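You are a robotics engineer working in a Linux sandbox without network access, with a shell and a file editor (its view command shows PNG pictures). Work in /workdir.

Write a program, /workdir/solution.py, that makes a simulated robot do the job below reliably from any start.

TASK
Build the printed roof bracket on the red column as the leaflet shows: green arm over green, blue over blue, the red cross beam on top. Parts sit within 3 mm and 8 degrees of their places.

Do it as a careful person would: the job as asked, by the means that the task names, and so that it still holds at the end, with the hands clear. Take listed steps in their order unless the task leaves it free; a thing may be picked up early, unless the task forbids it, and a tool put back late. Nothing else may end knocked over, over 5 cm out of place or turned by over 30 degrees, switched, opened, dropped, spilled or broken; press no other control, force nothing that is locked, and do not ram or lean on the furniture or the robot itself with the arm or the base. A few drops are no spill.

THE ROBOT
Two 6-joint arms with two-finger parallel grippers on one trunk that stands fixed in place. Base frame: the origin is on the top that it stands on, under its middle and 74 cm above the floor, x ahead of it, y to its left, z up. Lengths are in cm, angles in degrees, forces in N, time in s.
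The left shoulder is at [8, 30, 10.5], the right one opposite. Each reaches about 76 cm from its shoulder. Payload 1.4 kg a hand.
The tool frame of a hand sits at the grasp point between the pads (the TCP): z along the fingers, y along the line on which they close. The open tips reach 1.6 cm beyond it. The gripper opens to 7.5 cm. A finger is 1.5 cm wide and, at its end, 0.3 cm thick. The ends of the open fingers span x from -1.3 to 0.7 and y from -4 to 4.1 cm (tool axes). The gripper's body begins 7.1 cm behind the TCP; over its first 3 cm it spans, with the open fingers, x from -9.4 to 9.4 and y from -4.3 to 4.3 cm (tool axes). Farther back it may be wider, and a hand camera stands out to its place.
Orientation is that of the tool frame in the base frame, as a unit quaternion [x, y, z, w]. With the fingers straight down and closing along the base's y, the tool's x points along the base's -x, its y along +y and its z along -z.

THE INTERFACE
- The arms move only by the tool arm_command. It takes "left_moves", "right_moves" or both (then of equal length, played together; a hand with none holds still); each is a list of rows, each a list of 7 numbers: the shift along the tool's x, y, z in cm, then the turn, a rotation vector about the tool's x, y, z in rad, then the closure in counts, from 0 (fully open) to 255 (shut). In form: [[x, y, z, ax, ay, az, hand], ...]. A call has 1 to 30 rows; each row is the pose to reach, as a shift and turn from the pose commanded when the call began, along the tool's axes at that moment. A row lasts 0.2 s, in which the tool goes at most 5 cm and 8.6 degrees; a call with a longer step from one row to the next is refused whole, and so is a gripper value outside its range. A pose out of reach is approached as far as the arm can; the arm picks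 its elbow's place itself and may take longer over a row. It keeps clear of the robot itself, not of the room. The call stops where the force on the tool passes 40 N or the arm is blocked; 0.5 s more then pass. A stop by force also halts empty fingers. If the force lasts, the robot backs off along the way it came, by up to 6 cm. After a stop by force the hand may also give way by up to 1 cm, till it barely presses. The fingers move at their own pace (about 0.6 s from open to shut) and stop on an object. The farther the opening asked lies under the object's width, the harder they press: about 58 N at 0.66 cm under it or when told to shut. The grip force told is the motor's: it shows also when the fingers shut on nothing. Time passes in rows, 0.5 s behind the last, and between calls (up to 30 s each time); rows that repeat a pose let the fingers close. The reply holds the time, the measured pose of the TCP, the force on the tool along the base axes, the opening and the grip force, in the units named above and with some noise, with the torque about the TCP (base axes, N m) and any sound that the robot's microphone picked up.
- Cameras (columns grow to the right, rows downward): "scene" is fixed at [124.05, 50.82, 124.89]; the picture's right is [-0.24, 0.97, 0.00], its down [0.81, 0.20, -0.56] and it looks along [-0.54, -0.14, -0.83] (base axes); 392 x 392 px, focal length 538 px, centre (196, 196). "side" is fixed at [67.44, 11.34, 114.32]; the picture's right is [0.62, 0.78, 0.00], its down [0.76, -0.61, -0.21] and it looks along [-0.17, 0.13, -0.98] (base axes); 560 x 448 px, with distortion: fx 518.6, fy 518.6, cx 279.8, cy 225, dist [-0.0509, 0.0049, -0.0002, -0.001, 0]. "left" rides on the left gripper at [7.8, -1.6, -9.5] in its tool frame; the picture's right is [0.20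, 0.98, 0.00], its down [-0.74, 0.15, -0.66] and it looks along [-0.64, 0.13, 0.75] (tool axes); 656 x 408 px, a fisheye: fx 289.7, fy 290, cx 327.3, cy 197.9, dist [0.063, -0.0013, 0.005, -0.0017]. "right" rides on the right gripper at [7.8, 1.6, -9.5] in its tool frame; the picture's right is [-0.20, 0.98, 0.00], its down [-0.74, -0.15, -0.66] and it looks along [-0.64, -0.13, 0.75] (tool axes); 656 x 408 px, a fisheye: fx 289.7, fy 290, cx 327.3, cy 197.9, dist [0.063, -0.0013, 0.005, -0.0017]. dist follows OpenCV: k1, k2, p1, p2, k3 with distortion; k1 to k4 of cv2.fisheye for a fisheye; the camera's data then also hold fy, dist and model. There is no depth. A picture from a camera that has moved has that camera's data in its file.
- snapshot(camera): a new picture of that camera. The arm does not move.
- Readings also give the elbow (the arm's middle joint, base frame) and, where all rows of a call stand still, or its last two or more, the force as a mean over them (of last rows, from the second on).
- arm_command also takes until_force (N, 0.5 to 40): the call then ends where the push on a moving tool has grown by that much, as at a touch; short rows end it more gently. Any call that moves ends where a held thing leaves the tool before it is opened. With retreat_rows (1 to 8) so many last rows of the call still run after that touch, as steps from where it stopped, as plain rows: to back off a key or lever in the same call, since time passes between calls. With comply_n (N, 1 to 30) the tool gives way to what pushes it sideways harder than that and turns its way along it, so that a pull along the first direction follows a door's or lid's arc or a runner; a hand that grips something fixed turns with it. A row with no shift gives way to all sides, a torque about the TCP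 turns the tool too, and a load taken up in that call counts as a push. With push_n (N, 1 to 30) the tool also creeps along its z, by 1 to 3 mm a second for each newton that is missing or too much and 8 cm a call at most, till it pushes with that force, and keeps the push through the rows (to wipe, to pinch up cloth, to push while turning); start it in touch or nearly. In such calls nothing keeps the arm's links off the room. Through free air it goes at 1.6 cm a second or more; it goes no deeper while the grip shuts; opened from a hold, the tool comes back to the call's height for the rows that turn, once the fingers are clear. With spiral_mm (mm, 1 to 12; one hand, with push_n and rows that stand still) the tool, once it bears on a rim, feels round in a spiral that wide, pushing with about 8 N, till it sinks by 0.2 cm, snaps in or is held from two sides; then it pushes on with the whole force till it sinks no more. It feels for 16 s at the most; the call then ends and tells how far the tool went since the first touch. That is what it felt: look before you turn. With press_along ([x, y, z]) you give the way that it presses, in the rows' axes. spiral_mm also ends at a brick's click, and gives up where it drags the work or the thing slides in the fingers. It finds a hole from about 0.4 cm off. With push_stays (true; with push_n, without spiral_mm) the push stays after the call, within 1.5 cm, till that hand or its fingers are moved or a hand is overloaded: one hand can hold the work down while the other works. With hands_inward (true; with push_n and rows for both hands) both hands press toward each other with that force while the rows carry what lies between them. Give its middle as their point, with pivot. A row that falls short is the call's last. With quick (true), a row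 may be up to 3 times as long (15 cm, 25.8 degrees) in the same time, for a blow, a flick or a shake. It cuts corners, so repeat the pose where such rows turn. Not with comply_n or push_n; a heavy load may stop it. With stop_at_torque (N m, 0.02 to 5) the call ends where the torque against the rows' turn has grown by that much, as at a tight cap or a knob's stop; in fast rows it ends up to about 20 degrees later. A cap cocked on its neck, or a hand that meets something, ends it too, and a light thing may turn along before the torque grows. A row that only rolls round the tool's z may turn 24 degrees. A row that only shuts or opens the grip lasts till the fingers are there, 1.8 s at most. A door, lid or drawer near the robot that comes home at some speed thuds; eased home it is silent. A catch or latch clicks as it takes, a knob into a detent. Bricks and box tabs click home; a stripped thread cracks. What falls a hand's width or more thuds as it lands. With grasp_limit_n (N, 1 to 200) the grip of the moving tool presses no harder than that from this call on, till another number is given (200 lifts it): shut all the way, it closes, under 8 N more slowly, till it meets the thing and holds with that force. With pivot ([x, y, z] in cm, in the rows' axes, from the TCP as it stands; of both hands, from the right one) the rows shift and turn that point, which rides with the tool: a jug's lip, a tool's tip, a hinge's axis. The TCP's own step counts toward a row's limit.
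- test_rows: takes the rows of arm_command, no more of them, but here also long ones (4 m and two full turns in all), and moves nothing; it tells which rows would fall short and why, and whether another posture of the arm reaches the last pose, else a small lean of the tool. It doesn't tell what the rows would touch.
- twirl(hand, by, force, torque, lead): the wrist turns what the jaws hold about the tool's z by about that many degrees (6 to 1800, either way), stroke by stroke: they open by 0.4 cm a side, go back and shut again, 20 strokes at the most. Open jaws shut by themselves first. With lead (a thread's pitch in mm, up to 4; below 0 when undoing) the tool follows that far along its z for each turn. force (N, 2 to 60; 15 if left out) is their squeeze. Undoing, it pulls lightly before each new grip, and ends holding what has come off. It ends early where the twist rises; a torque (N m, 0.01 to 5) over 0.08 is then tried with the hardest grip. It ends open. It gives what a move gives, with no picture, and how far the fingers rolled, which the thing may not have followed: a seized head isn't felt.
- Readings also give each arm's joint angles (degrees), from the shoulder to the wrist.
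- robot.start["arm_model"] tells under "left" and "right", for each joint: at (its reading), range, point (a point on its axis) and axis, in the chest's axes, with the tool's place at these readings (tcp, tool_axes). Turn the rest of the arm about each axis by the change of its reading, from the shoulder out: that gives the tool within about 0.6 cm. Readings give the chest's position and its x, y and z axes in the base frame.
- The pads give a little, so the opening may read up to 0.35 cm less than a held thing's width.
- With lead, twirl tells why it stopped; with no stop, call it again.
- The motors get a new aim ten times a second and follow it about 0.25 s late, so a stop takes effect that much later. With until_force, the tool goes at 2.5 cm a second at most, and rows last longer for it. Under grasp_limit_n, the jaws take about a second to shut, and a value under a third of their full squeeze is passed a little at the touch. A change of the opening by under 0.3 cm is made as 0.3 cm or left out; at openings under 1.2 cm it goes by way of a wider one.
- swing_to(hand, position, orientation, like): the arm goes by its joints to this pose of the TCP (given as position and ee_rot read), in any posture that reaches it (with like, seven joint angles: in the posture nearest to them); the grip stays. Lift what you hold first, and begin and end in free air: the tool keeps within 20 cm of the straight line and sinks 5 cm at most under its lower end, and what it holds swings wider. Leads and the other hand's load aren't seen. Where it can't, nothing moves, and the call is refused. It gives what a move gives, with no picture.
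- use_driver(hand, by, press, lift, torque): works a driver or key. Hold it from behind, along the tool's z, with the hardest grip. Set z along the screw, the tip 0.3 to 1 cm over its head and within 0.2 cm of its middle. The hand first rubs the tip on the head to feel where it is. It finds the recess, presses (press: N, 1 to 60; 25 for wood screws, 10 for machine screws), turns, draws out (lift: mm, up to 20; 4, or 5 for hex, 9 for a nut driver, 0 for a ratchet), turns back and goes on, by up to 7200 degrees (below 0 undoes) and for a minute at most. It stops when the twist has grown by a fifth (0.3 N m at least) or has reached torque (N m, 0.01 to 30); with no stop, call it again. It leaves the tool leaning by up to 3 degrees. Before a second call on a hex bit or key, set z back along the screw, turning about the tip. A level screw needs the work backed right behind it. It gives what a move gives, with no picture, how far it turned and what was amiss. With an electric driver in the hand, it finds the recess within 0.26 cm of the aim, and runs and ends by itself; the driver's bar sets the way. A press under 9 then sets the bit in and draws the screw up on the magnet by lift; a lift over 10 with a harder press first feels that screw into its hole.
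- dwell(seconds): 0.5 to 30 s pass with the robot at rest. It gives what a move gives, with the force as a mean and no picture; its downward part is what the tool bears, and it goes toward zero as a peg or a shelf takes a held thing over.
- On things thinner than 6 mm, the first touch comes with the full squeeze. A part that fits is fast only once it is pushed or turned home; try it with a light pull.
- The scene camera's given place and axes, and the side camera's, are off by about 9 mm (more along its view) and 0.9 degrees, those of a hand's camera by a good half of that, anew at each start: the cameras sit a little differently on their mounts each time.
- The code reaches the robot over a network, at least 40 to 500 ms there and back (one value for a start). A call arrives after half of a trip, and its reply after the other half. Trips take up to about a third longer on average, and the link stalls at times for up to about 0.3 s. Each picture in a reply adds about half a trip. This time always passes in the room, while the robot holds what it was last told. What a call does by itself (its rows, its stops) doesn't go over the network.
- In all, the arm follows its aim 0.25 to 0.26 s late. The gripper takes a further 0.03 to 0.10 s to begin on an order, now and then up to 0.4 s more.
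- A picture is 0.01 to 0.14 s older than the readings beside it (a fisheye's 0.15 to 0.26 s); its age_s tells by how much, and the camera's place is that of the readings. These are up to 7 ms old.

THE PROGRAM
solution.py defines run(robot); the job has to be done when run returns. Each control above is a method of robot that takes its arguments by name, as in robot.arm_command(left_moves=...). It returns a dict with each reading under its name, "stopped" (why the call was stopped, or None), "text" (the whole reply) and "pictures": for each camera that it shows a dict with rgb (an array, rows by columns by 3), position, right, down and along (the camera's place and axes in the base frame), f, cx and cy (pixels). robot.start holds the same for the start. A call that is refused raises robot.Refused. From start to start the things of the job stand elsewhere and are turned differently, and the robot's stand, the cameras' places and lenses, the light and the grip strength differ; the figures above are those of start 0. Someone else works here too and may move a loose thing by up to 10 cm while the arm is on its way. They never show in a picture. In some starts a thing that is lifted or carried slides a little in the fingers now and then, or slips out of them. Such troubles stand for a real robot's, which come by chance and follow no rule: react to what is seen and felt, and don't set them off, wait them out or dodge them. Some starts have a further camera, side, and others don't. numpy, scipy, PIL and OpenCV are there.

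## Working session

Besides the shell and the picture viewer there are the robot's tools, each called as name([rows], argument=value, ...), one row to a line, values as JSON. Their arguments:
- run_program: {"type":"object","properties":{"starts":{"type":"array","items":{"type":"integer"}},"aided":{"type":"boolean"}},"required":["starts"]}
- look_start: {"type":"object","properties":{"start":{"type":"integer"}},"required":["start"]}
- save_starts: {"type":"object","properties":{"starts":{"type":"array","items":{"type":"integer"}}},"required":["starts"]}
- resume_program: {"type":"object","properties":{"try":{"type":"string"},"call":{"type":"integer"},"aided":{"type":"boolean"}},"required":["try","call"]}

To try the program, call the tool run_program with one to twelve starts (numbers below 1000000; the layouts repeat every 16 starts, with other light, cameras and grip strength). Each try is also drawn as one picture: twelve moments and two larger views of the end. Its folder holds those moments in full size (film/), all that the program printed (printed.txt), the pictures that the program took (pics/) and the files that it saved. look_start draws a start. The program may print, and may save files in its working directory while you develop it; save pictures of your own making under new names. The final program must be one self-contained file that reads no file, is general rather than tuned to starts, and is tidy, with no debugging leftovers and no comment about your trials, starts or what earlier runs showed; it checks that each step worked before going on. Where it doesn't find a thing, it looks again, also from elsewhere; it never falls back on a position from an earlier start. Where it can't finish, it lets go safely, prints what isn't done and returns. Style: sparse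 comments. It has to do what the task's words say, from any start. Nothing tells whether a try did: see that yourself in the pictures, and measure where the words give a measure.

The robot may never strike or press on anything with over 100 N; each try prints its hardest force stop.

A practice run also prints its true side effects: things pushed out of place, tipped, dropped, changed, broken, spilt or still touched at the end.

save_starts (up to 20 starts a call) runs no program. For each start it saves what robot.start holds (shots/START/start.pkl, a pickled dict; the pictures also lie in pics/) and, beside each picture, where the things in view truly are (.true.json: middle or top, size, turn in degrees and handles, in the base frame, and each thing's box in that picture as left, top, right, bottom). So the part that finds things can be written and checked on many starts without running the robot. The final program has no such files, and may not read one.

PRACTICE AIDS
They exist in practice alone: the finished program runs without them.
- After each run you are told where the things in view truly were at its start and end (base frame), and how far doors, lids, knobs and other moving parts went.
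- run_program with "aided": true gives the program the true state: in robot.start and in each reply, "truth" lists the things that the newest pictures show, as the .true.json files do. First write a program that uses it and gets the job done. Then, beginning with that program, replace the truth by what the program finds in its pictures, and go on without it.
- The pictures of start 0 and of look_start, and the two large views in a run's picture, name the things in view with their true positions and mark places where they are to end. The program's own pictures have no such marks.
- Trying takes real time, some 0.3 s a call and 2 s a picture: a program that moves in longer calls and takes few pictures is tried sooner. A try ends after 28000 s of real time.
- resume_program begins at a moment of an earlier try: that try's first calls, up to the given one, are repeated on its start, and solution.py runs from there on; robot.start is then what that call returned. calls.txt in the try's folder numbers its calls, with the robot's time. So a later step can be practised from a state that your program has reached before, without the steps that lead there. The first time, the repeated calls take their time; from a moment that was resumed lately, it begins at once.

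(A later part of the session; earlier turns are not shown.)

```bash
cd /workdir && cat s/g_job.py
```

```text
# ---------------------------------------------------------------- the job

LAST_PLACE = {p.kind: i for i, p in enumerate(PLACES)}
PROBES = .11 * np.array([[0, 0, 0], [-1, 0, 0], [0, 1, 0], [0, -1, 0], [1, 0, 0]])
# Sweeps with a stick: the radius of the stroke and the stick's slope, and how far its end passes the middle of the part.
STROKES, OVERHANG = ((1e4, 0), (28, 0), (1e4, 10)), 2.2


def rests_on(i, j):
    return any(s == j or rests_on(s, j) for s in PLACES[i].supports)


def standing(base, i, padding=0.):
    """The solids that may stand on the base by the time this place is filled."""
    height = PLACES[i].pose[2, 3]
    return [s for j, p in enumerate(PLACES) if j < i or (j > i and p.kind == 'block' and p.pose[2, 3] == height)
            for s in solids_of(p.kind, base @ p.pose, padding)]


class Builder(Handler):
    def __init__(self, robot, hand):
        super().__init__(robot, hand)
        self.handled, self.setbacks, self.jams = Counter(), Counter(), Counter()
        self.lane, self.regrip, self.doubtful, self.left_as_is = None, False, False, set()
        self.site = None

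    def base(self):
        if not self.scene.of_kind('base'):
            raise Setback('the base has gone from its place')
        return max(self.scene.of_kind('base'), key=lambda p: p.support)

    def built(self):
        return {p.place: p for p in self.scene.parts if p.place is not None}

    def nominal(self, i):
        return self.base().T @ PLACES[i].pose

    def goal(self, i, which=slice(None)):
        """The place as its supports, or some of them, truly sit."""
        nominal, built, before, after = self.nominal(i), self.built(), [], []
        for s in PLACES[i].supports[which]:
            kind, planned = PLACES[s].kind, inv(nominal) @ self.nominal(s)
            anchors = apply(planned, np.array([[0, 0, 1.5]])) if kind == 'block' else box((-2, 2), (-2, 2), [0])
            before.append(anchors)
            after.append(apply(nearest_twin(kind, inv(nominal) @ built[s].T, planned) @ inv(planned), anchors))
        if not before:
            return nominal
        a, b = np.vstack(before), np.vstack(after)
        arms = a - a.mean(0)
        return nominal @ shift(*(b - a).mean(0)) @ turn(Z, np.cross(arms, b - a)[:, 2].sum() / (arms[:, :2] ** 2).sum())

    def next_place(self):
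        """The farthest open place of the leaflet's next step."""
        todo = [i for i in range(len(PLACES)) if i not in self.built()]
        step = [i for i in todo if PLACES[i].kind == PLACES[todo[0]].kind and i < todo[0] + 4
                and PLACES[i].pose[2, 3] == PLACES[todo[0]].pose[2, 3]]
        return max(step, key=lambda i: norm(self.nominal(i)[:2, 3] - FOOT[self.arm.hand][:2]), default=None)

    def picks(self, part, solids=None, skew=0.):
        """The rating and the pose of each grasp of the part where it lies; after setbacks with some chance in it."""
        solids = self.room.solids([part]) if solids is None else solids
        grasps = skewed(part.kind, GRASPS[part.kind][0], skew) if skew else grasps_at(part.kind, part.T)[0]
        score, twin = rate(self.room, part.kind, part.T, grasps, solids, spare=spare_for(skew))
        return score + self.room.random.normal(size=len(score)) * .05 * min(8, self.setbacks[len(self.built())]), twin @ grasps

    def outlook(self, part):
        """What will be in the way when the part's turn comes at the latest."""
        i = LAST_PLACE[part.kind]
        gone = [p for p in self.scene.parts if p.kind != 'base' and (LAST_PLACE[p.kind] <= i or p.place is not None)]
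        return self.room.solids(gone) + standing(self.base().T, i, 1.5)

    def suits(self, i, goal, solids):
        """How well each grasp suits this place, with the camera's view of the bracket."""
        kind = PLACES[i].kind
        poses, merits = GRASPS[kind]
        score, twin = rate(self.room, kind, goal, poses, solids)
        usable = np.flatnonzero(score > NEVER)
        if len(usable):
            bracket = solids_of('base', self.base().T) * 2 + standing(self.base().T, i)
            points = np.vstack([apply(s.T, s.shape.points[::len(s.shape.points) // 20]) for s in bracket])
            seen = self.sights(kind, shift(z=2) @ goal @ twin[usable] @ poses[usable], poses[usable], points)
            score[usable] -= 12 * np.maximum(0, .35 - seen)
        return score + merits

    def wanted(self, part):
        """How well each grasp will suit the part's place."""
        i, fixtures = LAST_PLACE[part.kind], self.room.solids([p for p in self.scene.parts if p.kind != 'base'])
        return np.max([self.suits(j, self.nominal(j), fixtures + standing(self.base().T, j))
                       for j in range(i - 3 * (part.kind == 'block'), i + 1)], 0)

    def righting(self, kind, grasps):
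        """How well each grasp allows to let go of the part nearly upright."""
        spots = shift(*FOOT[self.arm.hand][:2]) @ shift(38) @ turn(Z, np.arange(0, 180, 30) * DEG)
        return np.max([rate(self.room, kind, spot @ rest, grasps, [])[0] for spot in spots for rest in tilts(kind, (14, 26))], 0)

    def free_space(self, *without):
        """A map of the distance to all that stands on the table."""
        table = self.scene.table
        free = np.ones(table.room.shape, np.uint8)
        for solid in self.room.solids(without):
            for piece in solid.shape.pieces:
                cv2.fillConvexPoly(free, cv2.convexHull(table.cells(apply(solid.T, piece))), 0)
        return cv2.distanceTransform(free, cv2.DIST_L2, 5) * table.CELL

    def spots(self, part):
        """Free poses on the table, some spacious ones first."""
        table, random, scene = self.scene.table, self.room.random, self.scene
        azimuth, radius, yaw = random.uniform((-1.7, 20, 0), (1.7, 62, 2 * np.pi), (6000, 3)).T
        x, y = FOOT[scene.hand][:2, None] + radius * np.array([np.cos(azimuth), np.sin(azimuth)])
        T = shift(x, y) @ turn(Z, yaw)
        space = table.lookup(np.minimum(self.free_space(part), table.room - 1.5), apply(T, part.shapes[0].points[::12])).min(1)
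        usable = (space > 1.2) & (x > 10)
        if scene.leaflet is not None:
            usable &= (inv(scene.leaflet) @ T)[:, 1, 3] < 0
        here = self.tool() if part is scene.held else part.T
        worth = (.25 * np.minimum(space, 5) - .012 * distance(T, here))[usable]
        order = np.argsort(-worth - random.uniform(0, .5, len(worth)))
        for i in np.r_[order[:60], random.permutation(order[60:])[:200]]:
            if self.lane is None or self.room.gaps(*self.lane, solids_of(part.kind, T[usable][i]))[:, 0].min() > 2.5:
                yield T[usable][i], worth[i]

    def restage(self, part, rest=np.eye(4), skews=(0,), least=0):
        """Lets go of the part, tilted like `rest`, where it offers at least so many good grasps; False if there is no way to."""
        kind, room, rights = part.kind, self.room, rest[2, 2] > .8
        if part is self.scene.held:
            holds, grasps, held, ease, skew = np.zeros(1), None, inv(part.T)[None], .15, 0
        else:
            held, merits = grasps_at(kind, part.T)
            (holds, grasps), skew = max(((self.picks(part, skew=s), s) for s in skews), key=lambda o: (o[0][0] + merits).max())
            holds, ease = holds + merits, 0
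        holds = np.where(((rest @ twins(kind)[:, None] @ held)[..., 2, 2] < -.4).any(0), holds, NEVER)
        if holds.max() == NEVER:
            return False
        poses, merits = grasps_at(kind, rest)
        wanted = self.wanted(part) if rights else self.righting(kind, poses) + merits
        first, second = (np.argsort(-v)[:min(150, np.sum(v > NEVER))] for v in (holds, wanted))
        now, later, options = room.solids([part]), self.outlook(part), []
        for spot, worth in self.spots(part):
            down = rate(room, kind, spot @ rest, held[first], now, ease)[0] + holds[first]
            if down.max() > NEVER:
                up = rate(room, kind, spot if rights else spot @ rest, poses[second], later + now)[0]
                worth += down.max() + (up + wanted[second]).max(initial=-12) - 3 * (np.sum(up > -1) < 4)
                if np.sum(up > -1.1) >= least:
                    options.append((worth, spot @ rest, first[down.argmax()]))
                if sum(option[0] > 0 for option in options) >= 8:
                    break
        if not options:
            return False
        _, T, best = max(options, key=lambda option: option[0])
        self.handled[part] += 1
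        sure = part.upright() if part is not self.scene.held else self.width() > 1
        if part is not self.scene.held:
            self.pick(part, grasps[best], spare_for(skew))
        self.lay(T)
        settled = shift(*part.centre()[:2]) @ turn(Z, heading(part.T))
        if sure and rest[2, 2] > .99:
            self.scene.reset(part, *lying(settled))
            self.look()
        else:
            self.expect(part, settled if rights else part.T)
        return True

    def set_down(self, part):
        """Moves the part, and brings it as near to upright as its grasps allow."""
        if part.kind == 'base':
            return self.move_base()
        angles = (0, 14, 26, 90, 102, 114) + (180,) * (part is self.scene.held)
        return any(self.restage(part, rest) for rest in tilts(part.kind, angles))

    def buildable(self, T, least):
        """Whether, with the base at this pose, each place can be filled in so many of the grasps that the table allows."""
        room, hand = self.room, np.vstack([self.room.hand_balls, FINGER_BALLS])
        solids = room.solids(self.scene.parts) + solids_of('base', T)
        for i, place in sorted(enumerate(PLACES), key=lambda item: (item[1].kind != 'block', -item[0])):
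            grasps = GRASPS[place.kind][0]
            grasps = grasps[(apply(grasps, hand[:, :3])[..., 2] - hand[:, 3]).min(1) > .3]
            if np.sum(rate(room, place.kind, T @ place.pose, grasps, solids + standing(T, i))[0] > NEVER) < least:
                return False
        return True

    def badly_sited(self):
        """Whether the bare base stands where the arm could not finish the bracket."""
        T = self.base().T
        if self.built() or (self.site is not None and distance(T, self.site) < 1):
            return False
        self.site = T if self.buildable(T, 2) else None
        return self.site is None

    def move_base(self):
        """Lifts the base by its column to the nearest free pose at which all of the bracket is within reach."""
        scene, room, table, base = self.scene, self.room, self.scene.table, self.base()
        if base is scene.held:
            here, holds, grasps = self.tool() @ base.T, np.zeros(1), inv(base.T)[None]
        else:
            here, (holds, grasps) = base.T, self.picks(base)
        x, y, yaw = box(np.arange(-12, 12.1, 1.5), np.arange(-12, 12.1, 1.5), np.arange(-45, 45, 9) * DEG).T
        poses = (shift(x + here[0, 3], y + here[1, 3]) @ turn(Z, heading(here) + yaw))[np.argsort(norm([x, y, 9 * yaw], axis=0))]
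        plate = box(np.linspace(-7, 7, 11), np.linspace(-7, 7, 11), [0])
        free = table.lookup(np.minimum(self.free_space(base), table.room), apply(poses, plate)).min(1) > .9
        for least, T in itertools.product((3, 2, 0) if base is scene.held else (3, 2), poses[free][:400]):
            score = holds + rate(room, 'base', T, grasps, room.solids([base]))[0]
            if score.max() > NEVER and self.buildable(T, least):
                break
        else:
            return False
        if base is not scene.held:
            self.pick(base, grasps[score.argmax()])
        self.lay(T)
        scene.reset(base, *lying(levelled(base.T)))
        self.site = T
        self.inspect(base.centre(), 3)
        return True

    def leeway(self, part, moves, space):
        """How many of these moves the part can make without meeting anything or nearing the table's edge."""
        table, moves = self.scene.table, np.vstack([np.zeros(3), moves])
        spaces = table.lookup(space, apply(part.T, part.shapes[0].points[::4]) + moves[:, None]).min(1)
        edges = table.lookup(table.room, part.centre() + moves)
        return np.cumprod((spaces >= min(1.2, spaces[0])) & (edges >= min(4, edges[0])))[1:].sum()

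    def remoteness(self, part):
        return norm((part.centre() - FOOT[self.arm.hand])[:2])

    def grips(self, part, move=np.zeros(3)):
        """How many good grasps the part offers, loose things aside, once it has moved by `move`."""
        return np.sum(self.picks(Part(part.kind, shift(*move) @ part.T), self.room.solids(self.scene.loose()))[0] > -1.6)

    def sweeps(self, part, stick, grasps, move=np.zeros(3)):
        """Ways to push the part on from `move` with a stick's side: the part's path, the stick's, the grasp and the comfort."""
        scene, room, kind = self.scene, self.room, stick.kind
        solids, space, options = room.solids([part, stick]), self.free_space(part, stick), []
        part = Part(part.kind, shift(*move) @ part.T)
        own = solids_of(part.kind, part.T)
        for angle, side, (radius, slope) in itertools.product(np.arange(0, 360, 7.5) * DEG, (1, -1), STROKES):
            frame, pivot = shift(*part.centre()[:2], .5) @ turn(Z, angle), shift(y=side * radius)
            arc = frame @ pivot @ turn(Z, side * np.arange(-1, 13) / radius) @ inv(pivot)
            path = (arc[2:] - frame)[:, :3, 3]
            leeway = self.leeway(part, path, space)
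            if leeway < 2:
                continue
            behind = WIDTH[kind] / 2 - apply(inv(frame) @ part.T, part.shapes[0].corners)[:, 0].min()
            poses = (arc[:leeway + 2] @ shift(-behind) @ QUARTER[-side] @ shift(OVERHANG) @ turn(Y, slope * DEG)
                     @ shift(-stick.shapes[0].high[0]))
            descent = shift(z=np.array([LIFT, LIFT / 2])) @ poses[0]
            q, slack = scene.joints_for(np.concatenate([descent, poses])[:, None] @ grasps)
            reach = np.cumprod(slack > 2 * DEG, 0).sum(0) + np.minimum(slack.min(0), .2)
            for k in np.argsort(-reach)[:min(4, np.sum(reach > 5.5))]:
                gaps = room.gaps(q[:, k], WIDTH[kind], own + solids, Load(kind, inv(grasps[k])))
                gaps[3:, :len(own)] = FAR
                most = np.cumprod((gaps[:, :-1].min(1) > .7) & (gaps[:, -1] > .3) & (slack[:, k] > 2 * DEG)).sum() - 4
                if most > 1:
                    options.append((path[:most], poses, k, min(slack[:4, k].min() / (10 * DEG), 1) - .05 * slope))
        return options

    def course(self, part, stick, grasps):
        """Where a series of sweeps leaves the part, until it can be taken; empty if there is no such series."""
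        out, still = (part.centre() - FOOT[self.arm.hand]) * (1, 1, 0), np.zeros(3)
        havens = [turn(Z, angle * DEG)[:3, :3] @ unit(out) * r - out for angle in range(-42, 43, 6) for r in (40, 46, 52, 57)]
        havens = np.array([move for move in havens if self.grips(part, move) > 2] or [-out])
< truncated lines 260-302 >
...ion: option[0])
            self.sweep(part, grasps[k], *stroke)
            part = min(scene.of_kind(part.kind), key=lambda p: distance(p.T, part.T), default=part)
        self.lane = next(iter(self.lanes(part)), None)
        return True

    def pulls(self, part, solids, space):
        """Ways to draw the part nearer under the fingers: their merit, the tool's pose, the pull and the postures."""
        scene, room = self.scene, self.room

        def clearance(q):
            return (room.gaps(q, 0, solids) - np.r_[np.ones(len(solids)), .4, .4]).min(1)

        tools, touches, merits = drags(room, part)
        gaps = clearance(scene.joints_for(tools)[0]) if len(tools) else np.zeros(0)
        inward, options = unit((FOOT[scene.hand] - part.centre()) * (1, 1, 0)), []
        for angle in np.array([0, -10, 10, -20, 20]) * DEG:
            way = turn(Z, angle)[:3, :3] @ inward
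            behind, aside = -touches @ way, norm(np.cross(touches, way), axis=1)
            worth = merits + np.minimum(behind, 1.3) - aside + .4 * np.minimum(gaps, 1.5) - .5 * abs(angle)
            best = [k for k in np.argsort(-worth) if gaps[k] > 0 and behind[k] > .7 and aside[k] < .7][:80]
            if not best:
                continue
            moves = np.outer(range(1, 6), way)
            q, slack = scene.joints_for(shift(*moves.T)[:, None] @ tools[best])
            clear = (clearance(q.reshape(-1, 6)).reshape(slack.shape) > 0) & (slack > 0)
            steps = np.minimum(np.cumprod(clear, 0).sum(0), self.leeway(part, moves, space))
            options += [(worth[k] + .3 * n * np.cos(angle), tools[k], n * way, q[:n, column])
                        for column, (k, n) in enumerate(zip(best, steps)) if n >= 2]
        return sorted(options, key=lambda option: -option[0])

    def draw_nearer(self, part):
        options = self.pulls(part, self.room.solids([part]), self.free_space(part))
        if options:
            self.handled[part] += 1
            self.drag(part, *options[0][1:3])
        return bool(options)

    def lanes(self, part):
        """Postures and opening of the ways in which the hand could get at the part, were no loose thing around."""
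        scene, fixtures = self.scene, self.room.solids(self.scene.loose())
        score, grasps = self.picks(part, fixtures)
        if score.max() == NEVER:
            return [(option[3], 3.) for option in self.pulls(part, fixtures, np.full(scene.table.room.shape, FAR))[:60:2]]
        return [(scene.joints_for(shift(z=np.array([0, 1.5, 3])) @ part.T @ grasp)[0], span(part.kind, grasp) + SPARE)
                for grasp in grasps[np.argsort(-score)[:min(30, np.sum(score > NEVER))]]]

    def make_way(self, part):
        """Moves a loose part that keeps the hand from this one."""
        others = [p for p in self.scene.loose() if p is not part]
        solids = [s for p in others for s in solids_of(p.kind, p.T)]
        blocked = [(self.room.gaps(*lane, solids)[:, :-2].min(0), lane) for lane in self.lanes(part)]
        for gaps, self.lane in sorted(blocked, key=lambda b: (b[0] < 1) @ [p.shapes[0].radius + 9 for p in others])[:5]:
            if any(self.handled[others[k]] < 4 and (self.set_down(others[k]) or self.draw_nearer(others[k]))
                   for k in np.argsort(gaps)[:3] if gaps[k] < 1):
                return True
        self.lane = None
        return False

    def improve(self, parts):
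        """Applies the gentlest remedy that makes one of the parts easier to take."""
        remedies = (lambda p: self.restage(p, least=self.prospects(p)[1] + 1) if p.upright() else self.set_down(p),
                    self.rake,
                    lambda p: p.kind == 'block' and self.remoteness(p) > 60 and self.draw_nearer(p),
                    lambda p: p.upright() and any(self.restage(p, skews=(-s * DEG, s * DEG)) for s in (9, 17, 25)),
                    self.make_way,
                    self.draw_nearer)
        return any(self.handled[part] < 9 and remedy(part) for remedy in remedies for part in parts)

    def prospects(self, part):
        """How many grasps, and how many good ones, the part will offer when its turn comes."""
        score = self.picks(part, self.outlook(part))[0]
        return np.sum(score > NEVER), np.sum(score > -1.1)

    def awkward(self, part):
        possible, good = self.prospects(part)
        return not part.upright() or not possible or (self.handled[part] < 3 and good < 3)

    def provide(self):
        """Moves, while there is room for the hand, a part that would be out of reach when its turn comes."""
        return self.improve(sorted(filter(self.awkward, self.scene.loose()), key=self.remoteness))

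    def fetch(self, i):
        """Picks up a part for this place, or makes one easier to get."""
        kind = PLACES[i].kind
        wanted, options = self.suits(i, self.goal(i), self.room.solids()), []
        for part in self.scene.loose():
            if part.kind == kind:
                score, grasps = self.picks(part)
                score = score + (wanted if part.T[2, 2] > .8 else NEVER)
                options.append((score.max(), part, grasps[score.argmax()]))
        options.sort(key=lambda option: -option[0])
        score, part, grasp = options[0]
        if score < wanted.max() - 1.8 and not self.handled[part] and self.restage(part):
            return
        if score > NEVER:
            self.pick(part, grasp)
        elif not self.improve([option[1] for option in options]):
            raise Setback(f'no way to bring a {kind} to its place')

    def insert(self, i):
        """Lowers the held part into its place. A blue arm enters the green one's notch, and then draws it into line."""
        place, entry = PLACES[i], slice(-1 if 'blue' in PLACES[i].kind else 0, None)
        aside = shift(*apply(turn(Z, self.arm.q[0]), PROBES)[self.jams[i] % len(PROBES)])
        lift = self.bring(lambda: aside @ self.goal(i, entry), place.depth)
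        goal = aside @ self.goal(i, entry)
        self.align(goal, place.depth + .3, .04, 8)
        if 'blue' in place.kind:
            self.lower(goal, place.depth - .7)
            self.scene.loosen(self.built()[place.supports[-1]], (.15, .15, 0), (0, 0, .5))
            goal = aside @ self.goal(i, slice(-1))
            self.align(goal, place.depth - .8, .06, 3)
        self.lower(goal, min(place.depth, .9) - .38, watch=True)
        self.lower(goal, .08)
        if place.kind != 'block':
            # The stack has some play, and goes along as the part is drawn to the leaflet's measure.
            self.align(shift(z=goal[2, 3] - self.nominal(i)[2, 3]) @ self.nominal(i), .25, .09, 3)
        self.release(goal[2, 3])
        return lift

    def fill(self, i):
        scene, part = self.scene, self.scene.held
        lift = self.insert(i)
        part.place, part.T = i, nearest_twin(part.kind, part.T, self.nominal(i))
        for other in self.built().values():
            scene.loosen(other, (.06, .06, .01), (.1, .1, .6))
        scene.loosen(self.base(), (.02, .02, 0), (0, 0, .1))
        self.rise(lift)
        self.look(search=False)
        self.doubtful = not self.shows(part) or bool(self.faults())
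        if not self.doubtful:
            self.seat(part)

    def seat(self, part):
        place = PLACES[part.place]
        anchors = [(self.built()[s], PLACES[s].pose) for s in place.supports] or [(self.base(), np.eye(4))]
        play = (.4 if 'green' in part.kind else .1, .1, .02)
        for anchor, T in anchors:
            self.scene.tie(part, anchor, inv(T) @ place.pose, play, (.4, .4, 2))

    def sits_badly(self, part):
        goal, (x, y, _) = self.goal(part.place), part.shapes[0].high
        marks = np.array([[x, 0, 1], [-x, 0, 1], [0, y, 1], [0, -y, 1]])
        error = apply(inv(goal) @ nearest_twin(part.kind, part.T, goal), marks) - marks
        return abs(error[:, 2].mean()) > .27 or np.abs(error[:, 2]).max() > .45 or norm(error[:, :2], axis=1).max() > .55

    def faults(self):
        return [part for part in self.built().values() if part not in self.left_as_is and self.sits_badly(part)]

    def audit(self):
        """Measures the bracket anew from several sides."""
        scene, sightings = self.scene, {part: [] for part in self.built().values()}
        for part in sightings:
            scene.loosen(part, (.15, .15, .15), (1.5, 1.5, 1.5))

        def note():
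            for part in sightings:
                if self.seen[part][1] >= 15:
                    sightings[part].append(self.shows(part))

        self.inspect(self.base().T[:3, 3] + (0, 0, max((p.T[2, 3] for p in sightings), default=4)), 3, (17, 25), note)
        self.doubtful = False
        for i, part in sorted(self.built().items(), reverse=True):
            if len(sightings[part]) > 1 and not any(sightings[part]) and not any(rests_on(j, i) for j in self.built()):
                scene.dropped.add(part.kind)
                scene.forget(part)
        for _, part in sorted(self.built().items()):
            if not self.sits_badly(part):
                self.seat(part)

    def take_off(self):
        """The topmost part that sits badly, or rests on one that does; None if all is well."""
        built, bad = self.built(), [p.place for p in self.faults()]
        return built.get(max((i for i in built if any(i == j or rests_on(i, j) for j in bad)), default=None))

    def search(self):
        """Looks over the table, from where it was last seen, for a part that is missing."""
        scene, table, foot = self.scene, self.scene.table, FOOT[self.arm.hand] * (1, 1, 0)
        kind = scene.missing()[0]
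        count, hint, tried = len(scene.of_kind(kind)), scene.last_seen.get(kind, foot) * (1, 1, 0), []
        points = grid(hint, 8, 0., 13.).reshape(-1, 3)
        points = points[(table.lookup(table.room, points) > 0) & (norm(points - foot, axis=1) < 78) & (points[:, 0] > -5)]
        for point in [hint, hint, *points[np.argsort(norm(points - hint, axis=1))]]:
            self.inspect(point, 1, (24, 40))
            blobs = [] if kind == 'base' else sorted(self.silhouette(kind).blobs, key=lambda blob: -blob.area)
            for blob in blobs:
                if (len(scene.of_kind(kind)) <= count and table.lookup(table.room, blob.point) > 0
                        and blob.area > SHAPES[kind][0].radius and all(norm(blob.point - p) > 4 for p in tried)):
                    tried.append(blob.point)
                    self.examine(kind, blob.point)
            if len(scene.of_kind(kind)) > count:
                return
        raise Setback(f'cannot find the {kind}')

    def recover(self, setback):
        scene, held = self.scene, self.scene.held
        if held and self.slipped():
            print(f'the {held.kind} slipped out of the fingers')
            held.T = self.tool() @ held.T
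            scene.forget(held)
            scene.dropped.add(held.kind)
            self.doubtful = bool(self.built())
        elif isinstance(setback, Lost) and setback.part in scene.parts:
            if scene.fixed(setback.part):
                self.doubtful = True
            else:
                scene.forget(setback.part)
                scene.dropped |= {setback.part.kind} - {'base'}
        elif isinstance(setback, Jammed):
            self.jams[self.next_place()] += 1
        self.lane, self.regrip = None, isinstance(setback, Awkward)
        self.back_off()

    def advance(self):
        """Does the next thing that is needed; False when the bracket stands."""
        scene = self.scene
        scene.dropped.intersection_update(scene.missing())
        if not scene.held:
            self.lane = None
        if scene.missing() and not (scene.held and 'base' not in scene.missing()):
            self.search()
        elif self.doubtful and not scene.held:
            self.audit()
        elif scene.held:
            i, kind = self.next_place(), scene.held.kind
            if PLACES[i].kind == kind and self.width() == WIDTH[kind] and not (self.regrip or self.take_off() or self.badly_sited()):
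                self.fill(i)
            elif not self.set_down(scene.held):
                raise Setback(f'no place to set the {kind} down')
            self.regrip = False
        elif self.badly_sited():
            if not self.move_base():
                self.site = self.base().T
        elif self.take_off():
            part = self.take_off()
            score, grasps = self.picks(part)
            if score.max() > NEVER:
                self.pick(part, grasps[(score + grasps_at(part.kind, part.T)[1]).argmax()])
            else:
                self.left_as_is.update(self.faults())
        elif self.next_place() is None:
            return False
        elif not self.provide():
            self.fetch(self.next_place())
        return True

    def build(self):
        self.survey()
        if 'base' not in self.scene.missing():
            self.inspect(self.base().centre(), 3)
        setback, checked = None, False
        for _ in range(250):
            try:
                if setback:
                    self.recover(setback)
                setback = None
                if self.advance():
                    checked = False
                elif checked:
                    return
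                else:
                    self.audit()
                    checked = True
            except Setback as error:
                print(error)
                setback = error
                self.setbacks[len(self.built())] += 1
                if self.setbacks[len(self.built())] > 24:
                    break
        raise Stuck('too many setbacks')

    def withdraw(self):
        """Sets down what the hand still holds and takes it clear of everything."""
        for _ in range(5):
            try:
                self.back_off()
                held = self.scene.held
                if held and self.slipped():
                    self.scene.forget(held)
                elif held and not self.set_down(held):
                    continue
                return self.go(tower(self.arm.q[0] / DEG, 0))
            except Setback as error:
                print(error)
        print('the hand could not be taken clear')

    def report(self):
        undone = [place.kind for i, place in enumerate(PLACES) if i not in self.built()]
        askew = [part.kind for part in self.left_as_is if part in self.built().values()]
        if undone:
            print('not built in:', ', '.join(undone))
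        if askew:
            print('not seated well:', ', '.join(askew))
        if not undone + askew:
            print('the bracket stands')


def run(robot):
    hand = working_hand(robot)
    if hand is None:
        print('nothing is built: no parts are to be seen')
        return
    builder = Builder(robot, hand)
    try:
        builder.build()
    except (Stuck, Setback, robot.Refused, np.linalg.LinAlgError, ValueError) as error:
        print('giving up:', error)
    builder.withdraw()
    builder.report()
```

```bash
cd /workdir && sed -n 255,305p s/g_job.py
```

```text
    def course(self, part, stick, grasps):
        """Where a series of sweeps leaves the part, until it can be taken; empty if there is no such series."""
        out, still = (part.centre() - FOOT[self.arm.hand]) * (1, 1, 0), np.zeros(3)
        havens = [turn(Z, angle * DEG)[:3, :3] @ unit(out) * r - out for angle in range(-42, 43, 6) for r in (40, 46, 52, 57)]
        havens = np.array([move for move in havens if self.grips(part, move) > 2] or [-out])
        paths, visited = [[still]], []
        while paths and len(visited) < 30:
            path = paths.pop(np.argmin([3 * len(path) + norm(havens - path[-1], axis=1).min() for path in paths]))
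            here = path[-1]
            if self.grips(part, here) > 2:
                return list(part.centre() + path)[1:]
            if all(norm(here - move) > 2.5 for move in visited):
                visited.append(here)
                strokes = {tuple(move) for moves, *_ in self.sweeps(part, stick, grasps, here) for move in moves[:0:-4]}
                paths += [path + [here + stroke] for stroke in strokes]
        return []

    def toward(self, part, stick, grasps, target):
        """The sweeps that bring the part much nearer to the target: merit, grasp, the stick's first and last pose, move."""
        options, wanted = [], target - part.centre()
        for path, poses, k, comfort in self.sweeps(part, stick, grasps):
            misses = norm(path - wanted, axis=1)
            if misses.min() < .6 * norm(wanted):
                options.append((.5 * comfort - misses.min(), k, poses[0], poses[misses.argmin() + 2], path[misses.argmin()]))
        return options

    def rake(self, part):
        """Takes a long part by its end, and sweeps this one to where it can be taken."""
        scene = self.scene
        sticks = [p for p in scene.loose() if p is not part and p.shapes[0].high[0] > 10 and p.upright()]
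        for stick in sorted(sticks, key=lambda p: p.kind != 'cross beam') if self.grips(part) < 2 else ():
            (holds, grasps), (poses, merits) = self.picks(stick), GRASPS[stick.kind]
            ends = np.flatnonzero((holds > NEVER) & (poses[:, 0, 3] < -7) & (poses[:, 0, 2] > 0))
            turned, ends = (twins(stick.kind)[:, None] @ poses[ends]).reshape(-1, 4, 4), np.tile(ends, FOLDS[stick.kind])
            course = self.course(part, stick, turned) if len(ends) else []
            if course:
                break
        else:
            return False
        _, best = max((merit + (holds + merits)[ends[k]], ends[k]) for merit, k, *_ in self.toward(part, stick, turned, course[0]))
        self.handled[part] += 1
        self.pick(stick, grasps[best])
        for target in course:
            grasps = twins(stick.kind) @ inv(stick.T)
            options = self.toward(part, stick, grasps, target)
            if not options or scene.missing():
                break
            _, k, *stroke = max(options, key=lambda option: option[0])
            self.sweep(part, grasps[k], *stroke)
            part = min(scene.of_kind(part.kind), key=lambda p: distance(p.T, part.T), default=part)
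        self.lane = next(iter(self.lanes(part)), None)
```

```bash
cd /workdir && cat s/f_hand.py
```

```text
# ---------------------------------------------------------------- looking, picking and putting

NEVER = -np.inf
SURVEY = [(0, 0), (-30, 0), (-55, -90), (-20, -90), (20, -90), (55, -90), (30, 0), (55, 90), (20, 90), (-20, 90), (-55, 90)]


def working_hand(robot):
    """The hand on whose side the parts lie."""
    picture = robot.start['pictures']['scene']
    for _ in range(3):
        top = TopView(View(picture, white_balance(picture)), camera_pose(picture), [], (35, 0), 80)
        found = top.find(lambda p: min(norm(p[:2] - foot[:2]) for foot in FOOT.values()) < 82 and p[0] > -8)
        if found:
            return 'left' if np.median([T[1, 3] for _, T in found]) > 0 else 'right'
        picture = robot.snapshot(camera='scene')['pictures']['scene']


def tower(swivel, roll):
    return TOWER + np.array([swivel, 0, 0, 0, 0, roll]) * DEG


class Handler:
    def __init__(self, robot, hand):
        start, idle = robot.start, 'right' if hand == 'left' else 'left'
        self.arm = Arm(robot, hand)
        self.scene = Scene(hand, inv(read_pose(start, hand)) @ camera_pose(start['pictures'][hand]))
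        self.room = Room(self.scene, idle, read_joints(start, idle))
        self.gain, self.view, self.seen = None, None, {}

    def look(self, **options):
        picture = self.arm.snapshot()
        if self.gain is None:
            self.gain = white_balance(picture)
        self.view = View(picture, self.gain)
        self.seen = self.scene.observe(self.view, self.arm.q, self.arm.gap, **options)

    def shows(self, part, least=.45):
        fitting, count = self.seen.get(part, (0, 0))
        return fitting > least and count >= 15

    def tool(self):
        return self.scene.tool(self.arm.q)

    def width(self):
        """How wide the held part is between the fingers."""
        return span(self.scene.held.kind, inv(self.scene.held.T))

    def slipped(self):
        return self.arm.gap < self.width() - .55

    def go(self, q):
        arm, held = self.arm, self.scene.held
        if not arm.in_step:
            arm.get_in_step()
        arm.travel(self.room.route(arm.q, q, arm.gap, held and Load(held.kind, held.T)))

    def glide(self, T, pace=.8, gain=0.):
        """Takes the tool straight to the pose."""
        start = self.scene.tool(self.arm.wanted)
        twist = log(inv(start) @ T)
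        q, slack = self.scene.joints_for(np.array([start @ exp(twist * s) for s in np.linspace(0, 1, 9)]))
        if slack[1:].min() < -1.5 * DEG:
            raise Setback('out of reach')
        self.arm.glide(q, pace, gain)

    def rise(self, height):
        """Goes straight up, as far as the arm reaches."""
        arm = self.arm
        q, slack = self.scene.joints_for(shift(z=np.linspace(0, height, 13)[1:]) @ self.scene.tool(arm.wanted))
        count = np.cumprod(slack > min(slack[0], 0) - .5 * DEG).sum()
        if count:
            arm.glide(np.vstack([arm.wanted, q[:count]]), .8)

    def home_in(self, T, frame, span, tolerance, tries=6):
        """Corrects the tool until what lies within `span` of the frame is where it should be."""
        for attempt in range(tries + 1):
            error = log(self.tool() @ inv(T))[3:], (self.tool() @ inv(T) @ frame - frame)[:3, 3]
            aside = norm(error[1][:2]) + span * abs(error[0][2])
            if attempt == tries or (aside < tolerance and abs(error[1][2]) + span * norm(error[0][:2]) < 4 * tolerance):
                return aside
            self.arm.nudge(self.scene.joints_for(T)[0])

    def headroom(self, T, opening, part, load=None):
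        """How high the tool can rise straight from this pose."""
        lifts = np.arange(LIFT, 6.6, .5)
        q, slack = self.scene.joints_for(shift(z=lifts) @ T)
        free = self.room.gaps(q, opening, self.room.solids([part]), load).min(1)
        clear = np.cumprod((slack > 1.5 * DEG) & (free > min(free[0], 1.5) - .05))
        return lifts[max(0, clear.sum() - 1)]

    def sights(self, kind, tools, grasps, points):
        """The share of the points that the camera sees past the fingers and the part, in each grasp."""
        mount = self.scene.mount
        P = apply(inv(tools @ mount), points)
        hand = [Body(shape, inv(mount) @ shift(y=side * WIDTH[kind] / 2), None) for side, shape in FINGERS.items()]
        free = [trace(hand + [Body(PALM, inv(mount), None), Body(SHAPES[kind][0], inv(grasp @ mount), None)], rays)[1] < 0
                for grasp, rays in zip(grasps, unit(P))]
        return (free & (self.view.sample(self.view.valid, P) > 0)).mean(1)

    def survey(self):
        arm, scene, views = self.arm, self.scene, []
        first = arm.q, arm.gap

        def swing(q):
            arm.travel([(np.linspace(arm.q, q, 40), np.full(40, FAR))])

        swing(tower(arm.q[0] / DEG, 0))
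        arm.get_in_step()
        for i, posture in enumerate(SURVEY):
            arm.closure = 190 if i == 1 else 0
            swing(tower(*posture))
            self.look(fingers=i < 3)
            views.append((self.view, arm.q))
        scene.observe(View(arm.robot.start['pictures'][arm.hand], self.gain), *first)
        scene.table = Map(scene, views)
        leaflet, score = scene.table.find_leaflet()
        if score > 35:
            scene.leaflet = leaflet @ shift(y=-.4)

    def viewpoints(self, target, distances):
        """Postures, well clear of everything, from which the hand's camera looks at the target; farther off if need be."""
        random, scene, held, found = self.room.random, self.scene, self.scene.held, np.zeros((0, 6))
        for farther in (0, 0, 5, 10, 15, 20, 25):
            angles = random.uniform((-180, -10, -20), (180, 55, 20), (400, 3)) * DEG
            tools = turn(Z, angles[:, 0]) @ turn(Y, -angles[:, 1]) @ turn(X, angles[:, 2]) @ DOWN
            # A load hides the middle of the picture.
            aims = unit(random.normal(size=(400, 3)) * (.5, .4, 0) * bool(held) + (0, 0, 1))
            cameras = tools @ scene.mount
            sight = (cameras[:, :3, :3] * aims[:, None]).sum(2)
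            eyes = target - sight * (random.uniform(*distances, (400, 1)) + farther)
            tools = shift(*(eyes - cameras[:, :3, 3]).T) @ tools
            q, slack = scene.joints_for(tools)
            usable = (slack > 3 * DEG) & (sight[:, 2] < -.35)
            if held and usable.any():
                grasps = [inv(held.T)] * usable.sum()
                usable[usable] = self.sights(held.kind, tools[usable], grasps, target + box((-2, 2), (-2, 2), (-1, 1))) == 1
            q = q[usable]
            free = self.room.gaps(q, 7.5, self.room.solids(), held and Load(held.kind, held.T)).min(1)
            found = np.vstack([found, q[free > FAR - .3]])
            if len(found) >= 15:
                break
        return found

    def inspect(self, target, count, distances=(22, 30), done=lambda: False):
        """Looks at a point from sides that differ as much as they can."""
        postures, used = self.viewpoints(target, distances), [self.arm.q]
        for _ in range(count if len(postures) else 0):
            eyes = self.scene.camera(postures)
            novelty = distance(eyes[:, None], self.scene.camera(np.array(used))).min(1)
            used.append(postures[(np.minimum(novelty, 22) - .08 * self.room.apart(postures, self.arm.q)).argmax()])
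            self.go(used[-1])
            if self.arm.gap < 5 and not self.scene.held:
                self.arm.open(7.5)
            self.look()
            if done():
                return

    def silhouette(self, kind):
        scene, arm = self.scene, self.arm
        return Silhouette(self.view, scene.camera(arm.q), scene.bodies(arm.q, arm.gap), SHAPES[kind][-1].colour)

    def examine(self, kind, point):
        """Looks at a patch of the part's colour from several sides, to make out how it lies."""
        scene, looks, silhouettes = self.scene, [], []

        def note():
            looks.append((self.view, self.arm.q, self.arm.gap))
            silhouettes.append(self.silhouette(kind))

        self.inspect(point, 4, (18, 29), note)
        return kind not in scene.missing() or scene.adopt(kind, likely_poses(kind, silhouettes, point, self.room.random), looks)

    def expect(self, part, T):
        """Checks that a part that may have tumbled lies as it should."""
        scene = self.scene
        scene.dropped.add(part.kind)
        scene.reset(part, *lying(T))
        part.lead = 0
        self.look()
        if part in scene.parts and not self.shows(part, .7):
            scene.forget(part)

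    def hover_over(self, part, T, opening):
        """Goes to above the tool pose and makes sure that the part still lies there."""
        planned, lift = part.T, self.headroom(T, opening, part)
        if self.arm.gap > opening + .5:
            self.arm.open(opening)
        self.go(self.scene.joints_for(shift(z=lift) @ T)[0])
        self.arm.open(opening)
        self.look(fingers=True)
        self.confirm(part, planned)
        return lift

    def confirm(self, part, planned):
        if not self.shows(part, .35):
            raise Lost(part)
        moved = log(inv(planned) @ part.T)
        if norm(moved[:3]) > 1.5 or norm(moved[3:]) > 12 * DEG:
            raise Setback(f'the {part.kind} lies otherwise than thought')

    def pick(self, part, grasp, least=SPARE):
        arm, scene, room, kind = self.arm, self.scene, self.room, part.kind
        width = span(kind, grasp)

        def tool(lift):
            return shift(z=lift) @ part.T @ shift(z=np.minimum(lift, .3) * (width < 1)) @ grasp

        q = scene.joints_for(tool(np.array([0, 1.2, 2.4])))[0]
        spare = next((s for s in (1.8, 1.5, 1.2) if s > least and width + s <= 7.5
                      and room.gaps(q, width + s, room.solids([part]))[:, :-1].min() > s / 2.5), least)
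        lift = self.hover_over(part, tool(0), width + spare)
        if rate(room, kind, part.T, grasp[None], room.solids([part]), .12, least)[0][0] == NEVER:
            raise Setback(f'no room for the fingers at the {kind}')
        self.glide(tool(3))
        self.home_in(tool(3), tool(3), 2, .1, 3)
        self.glide(tool(1.5), .5)
        self.glide(tool(.4), .5, gain=1)
        planned = part.T
        self.look(search=False)
        self.confirm(part, planned)
        self.glide(tool(0), .5, gain=1)
        self.home_in(tool(0), tool(0), 2, .06, 3)
        if distance(self.tool(), tool(0)) > .45:
            raise Setback(f'the fingers did not get round the {kind}')
        q = arm.q
        arm.shut()
        if abs(arm.gap - width + .1) > .35:
            arm.open(width + spare)
            raise Lost(part)
        scene.take(part, q)
        self.rise(lift)

    def drag(self, part, contact, pull):
        """Draws the part nearer under the shut fingers. They come down on the move, or they would tip it back."""
        grasp = inv(part.T) @ contact
        self.hover_over(part, contact, .3)
        self.arm.shut()
        contact = part.T @ grasp
        self.glide(shift(z=1.6) @ contact)
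        self.glide(shift(z=.8) @ contact, .4, gain=1)
        planned = part.T
        self.look(search=False)
        self.confirm(part, planned)
        contact = part.T @ grasp
        self.home_in(shift(z=.35) @ contact, contact, 0, .07, 5)
        self.glide(shift(*unit(pull[:2]), -PRESS) @ contact, .4)
        self.glide(shift(*pull[:2], -PRESS) @ contact, .5)
        self.rise(PRESS + 5)
        self.expect(part, shift(*(pull - .5 * unit(pull))) @ part.T)

    def sweep(self, part, grasp, start, end, move):
        """Lowers the held stick behind the part, and pushes the part along with its side."""
        scene, stick, planned = self.scene, self.scene.held, part.T
        self.go(scene.joints_for(shift(z=LIFT) @ start @ grasp)[0])
        if not self.watch_load():
            raise Awkward(stick)
        if part not in scene.parts or distance(part.T, planned) > .8:
            raise Setback(f'the {part.kind} lies otherwise than thought')
        self.glide(self.holding(start, 1.2))
        self.glide(self.holding(start), .4, gain=1)
        self.glide(self.holding(end), .5)
        self.rise(LIFT)
        flush = (heading(start) - heading(part.T) + np.pi / 4) % (np.pi / 2) - np.pi / 4 + heading(inv(start) @ end)
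        scene.reset(part, *lying(shift(*part.centre() + move) @ turn(Z, flush) @ shift(*-part.centre()) @ part.T))
        part.lead = 0
        self.inspect(part.centre(), 1)

    def watch_load(self):
        """Looks, and takes note if the part has slid in the fingers."""
        part = self.scene.held
        if self.slipped():
            raise Setback('the fingers are empty')
        self.scene.loosen(part, (.04, .01, .04), (.2, .5, .2))
        self.look(search=False)
        return self.shows(part)

    def tipped(self):
        """How far the end of any built arm has risen, as it does when something bears on its other end."""
        scene = self.scene
        arms = [p for p in scene.parts if p.place is not None and 'arm' in p.kind]
        if not arms:
            return 0.
        free = {p: (p.T, spread(p.T, (.15, .15, .3), (4, 4, 1))) for p in scene.parts if p.place}
        fit = scene.fit(View(self.arm.snapshot(), self.gain), self.arm.q, self.arm.gap, free, {'finger'})
        rises = [1. if share(fit, p) < .35 else (apply(fit.poses[p], ends) - apply(p.T, ends))[:, 2].max()
                 for p in arms for ends in [box(np.array([-1, 1]) * p.shapes[0].high[0], [0], [1.2])]
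                 if fit.expected.get(p, 0) >= 30 and self.seen[p][0] > .7]
        return max(rises, default=0.)

    def wiggle(self, frame):
        """Eases off, and comes down again in small circles."""
        wanted, angles = self.scene.tool(self.arm.wanted), np.arange(1, 31) * np.pi / 4
        size = np.interp(angles, (0, 6, 16, angles[-1]), (.1, .22, .2, 0))
        eased = (self.tool() - wanted)[2, 3] * np.interp(angles, (0, 5, 17), (1, .8, 0))
        moves = (shift(z=eased) @ frame @ shift(size * np.cos(angles), size * np.sin(angles))
                 @ turn(Z, 5 * DEG * size * np.sin(angles / 1.5)))
        self.arm.shake(self.scene.joints_for(moves @ inv(frame) @ wanted)[0])

    def holding(self, T, lift=0.):
        """The tool's pose when the held part, turned as it is, hangs `lift` above T."""
        part = self.scene.held
        return shift(z=lift) @ nearest_twin(part.kind, T, self.tool() @ part.T) @ inv(part.T)

    def align(self, T, lift, tolerance, tries):
        reach = max(4, .7 * self.scene.held.shapes[0].high[0])
        self.home_in(self.holding(T, lift), shift(z=lift) @ T, reach, tolerance, tries)

    def lower(self, goal, lift, watch=False):
        """Lowers the held part to `lift` above the goal, wiggling it in where it catches."""
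        def caught():
            return self.tool()[2, 3] - T[2, 3] > .25 or (watch and self.tipped() > .45)

        T = self.holding(goal, lift)
        self.glide(T, .3)
        if .1 < self.tool()[2, 3] - T[2, 3] < .4:
            self.glide(shift(z=T[2, 3] - self.tool()[2, 3]) @ T, .3)
        if caught():
            self.wiggle(T @ self.scene.held.T)
            if caught():
                raise Jammed(f'the {self.scene.held.kind} does not go in')

    def bring(self, goal, depth=0.):
        """Brings the held part close over goal(), into which it is to sink by `depth`; tells the headroom there."""
        scene, part = self.scene, self.scene.held
        kind, planned, width = part.kind, goal(), self.width()

        def tool(lift):
            return shift(z=lift) @ goal() @ twin @ inv(part.T)

        def check():
            if not self.watch_load() and depth:
                raise Awkward(part)
            if distance(goal(), planned) > 1.2:
                raise Setback('the base stands otherwise than thought')
            bracket = [p for p in scene.parts if p.kind == 'base' or p.place is not None]
            if depth and not any(map(self.shows, bracket)):
                raise Lost(bracket[0]) if len(bracket) == 1 and self.seen[bracket[0]][1] > 30 else Awkward(part)
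            q, slack = scene.joints_for(tool(np.array([0, depth + .4])))
            if slack.min() < 0 or self.room.gaps(q, width + SPARE, self.room.solids()).min() < 0:
                raise Awkward(part)

        score, (twin,) = rate(self.room, kind, planned, inv(part.T)[None], self.room.solids(), ease=.15)
        if score[0] == NEVER:
            raise Awkward(part)
        lift = self.headroom(tool(0), width + SPARE, part, Load(kind, part.T))
        self.go(scene.joints_for(tool(lift))[0])
        check()
        self.glide(tool(min(lift, depth + 1.3)))
        self.glide(tool(depth + .8), .4, gain=1)
        self.glide(tool(depth + .4), .4, gain=1)
        if depth:
            check()
        return lift

    def release(self, height):
        """Lets go of the part, which comes to rest at this height."""
        scene, part = self.scene, self.scene.held
        self.arm.open(self.width() + 1.2)
        T, scene.held = self.tool() @ part.T, None
        scene.reset(part, shift(z=height - T[2, 3]) @ T, spread(T, (.2, .2, .2), (2, 2, 2)))

    def lay(self, T):
        """Puts the held part on the table."""
        lift = self.bring(lambda: T)
        self.glide(self.holding(T), .4, gain=1)
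        self.release(T[2, 3])
        self.rise(lift)

    def back_off(self):
        """Rises straight out of any narrow place."""
        arm, held = self.arm, self.scene.held
        if self.room.gaps(arm.q[None], arm.gap, self.room.solids(), held and Load(held.kind, held.T)).min() < 1:
            arm.wanted = arm.aim
            self.rise(4)
```

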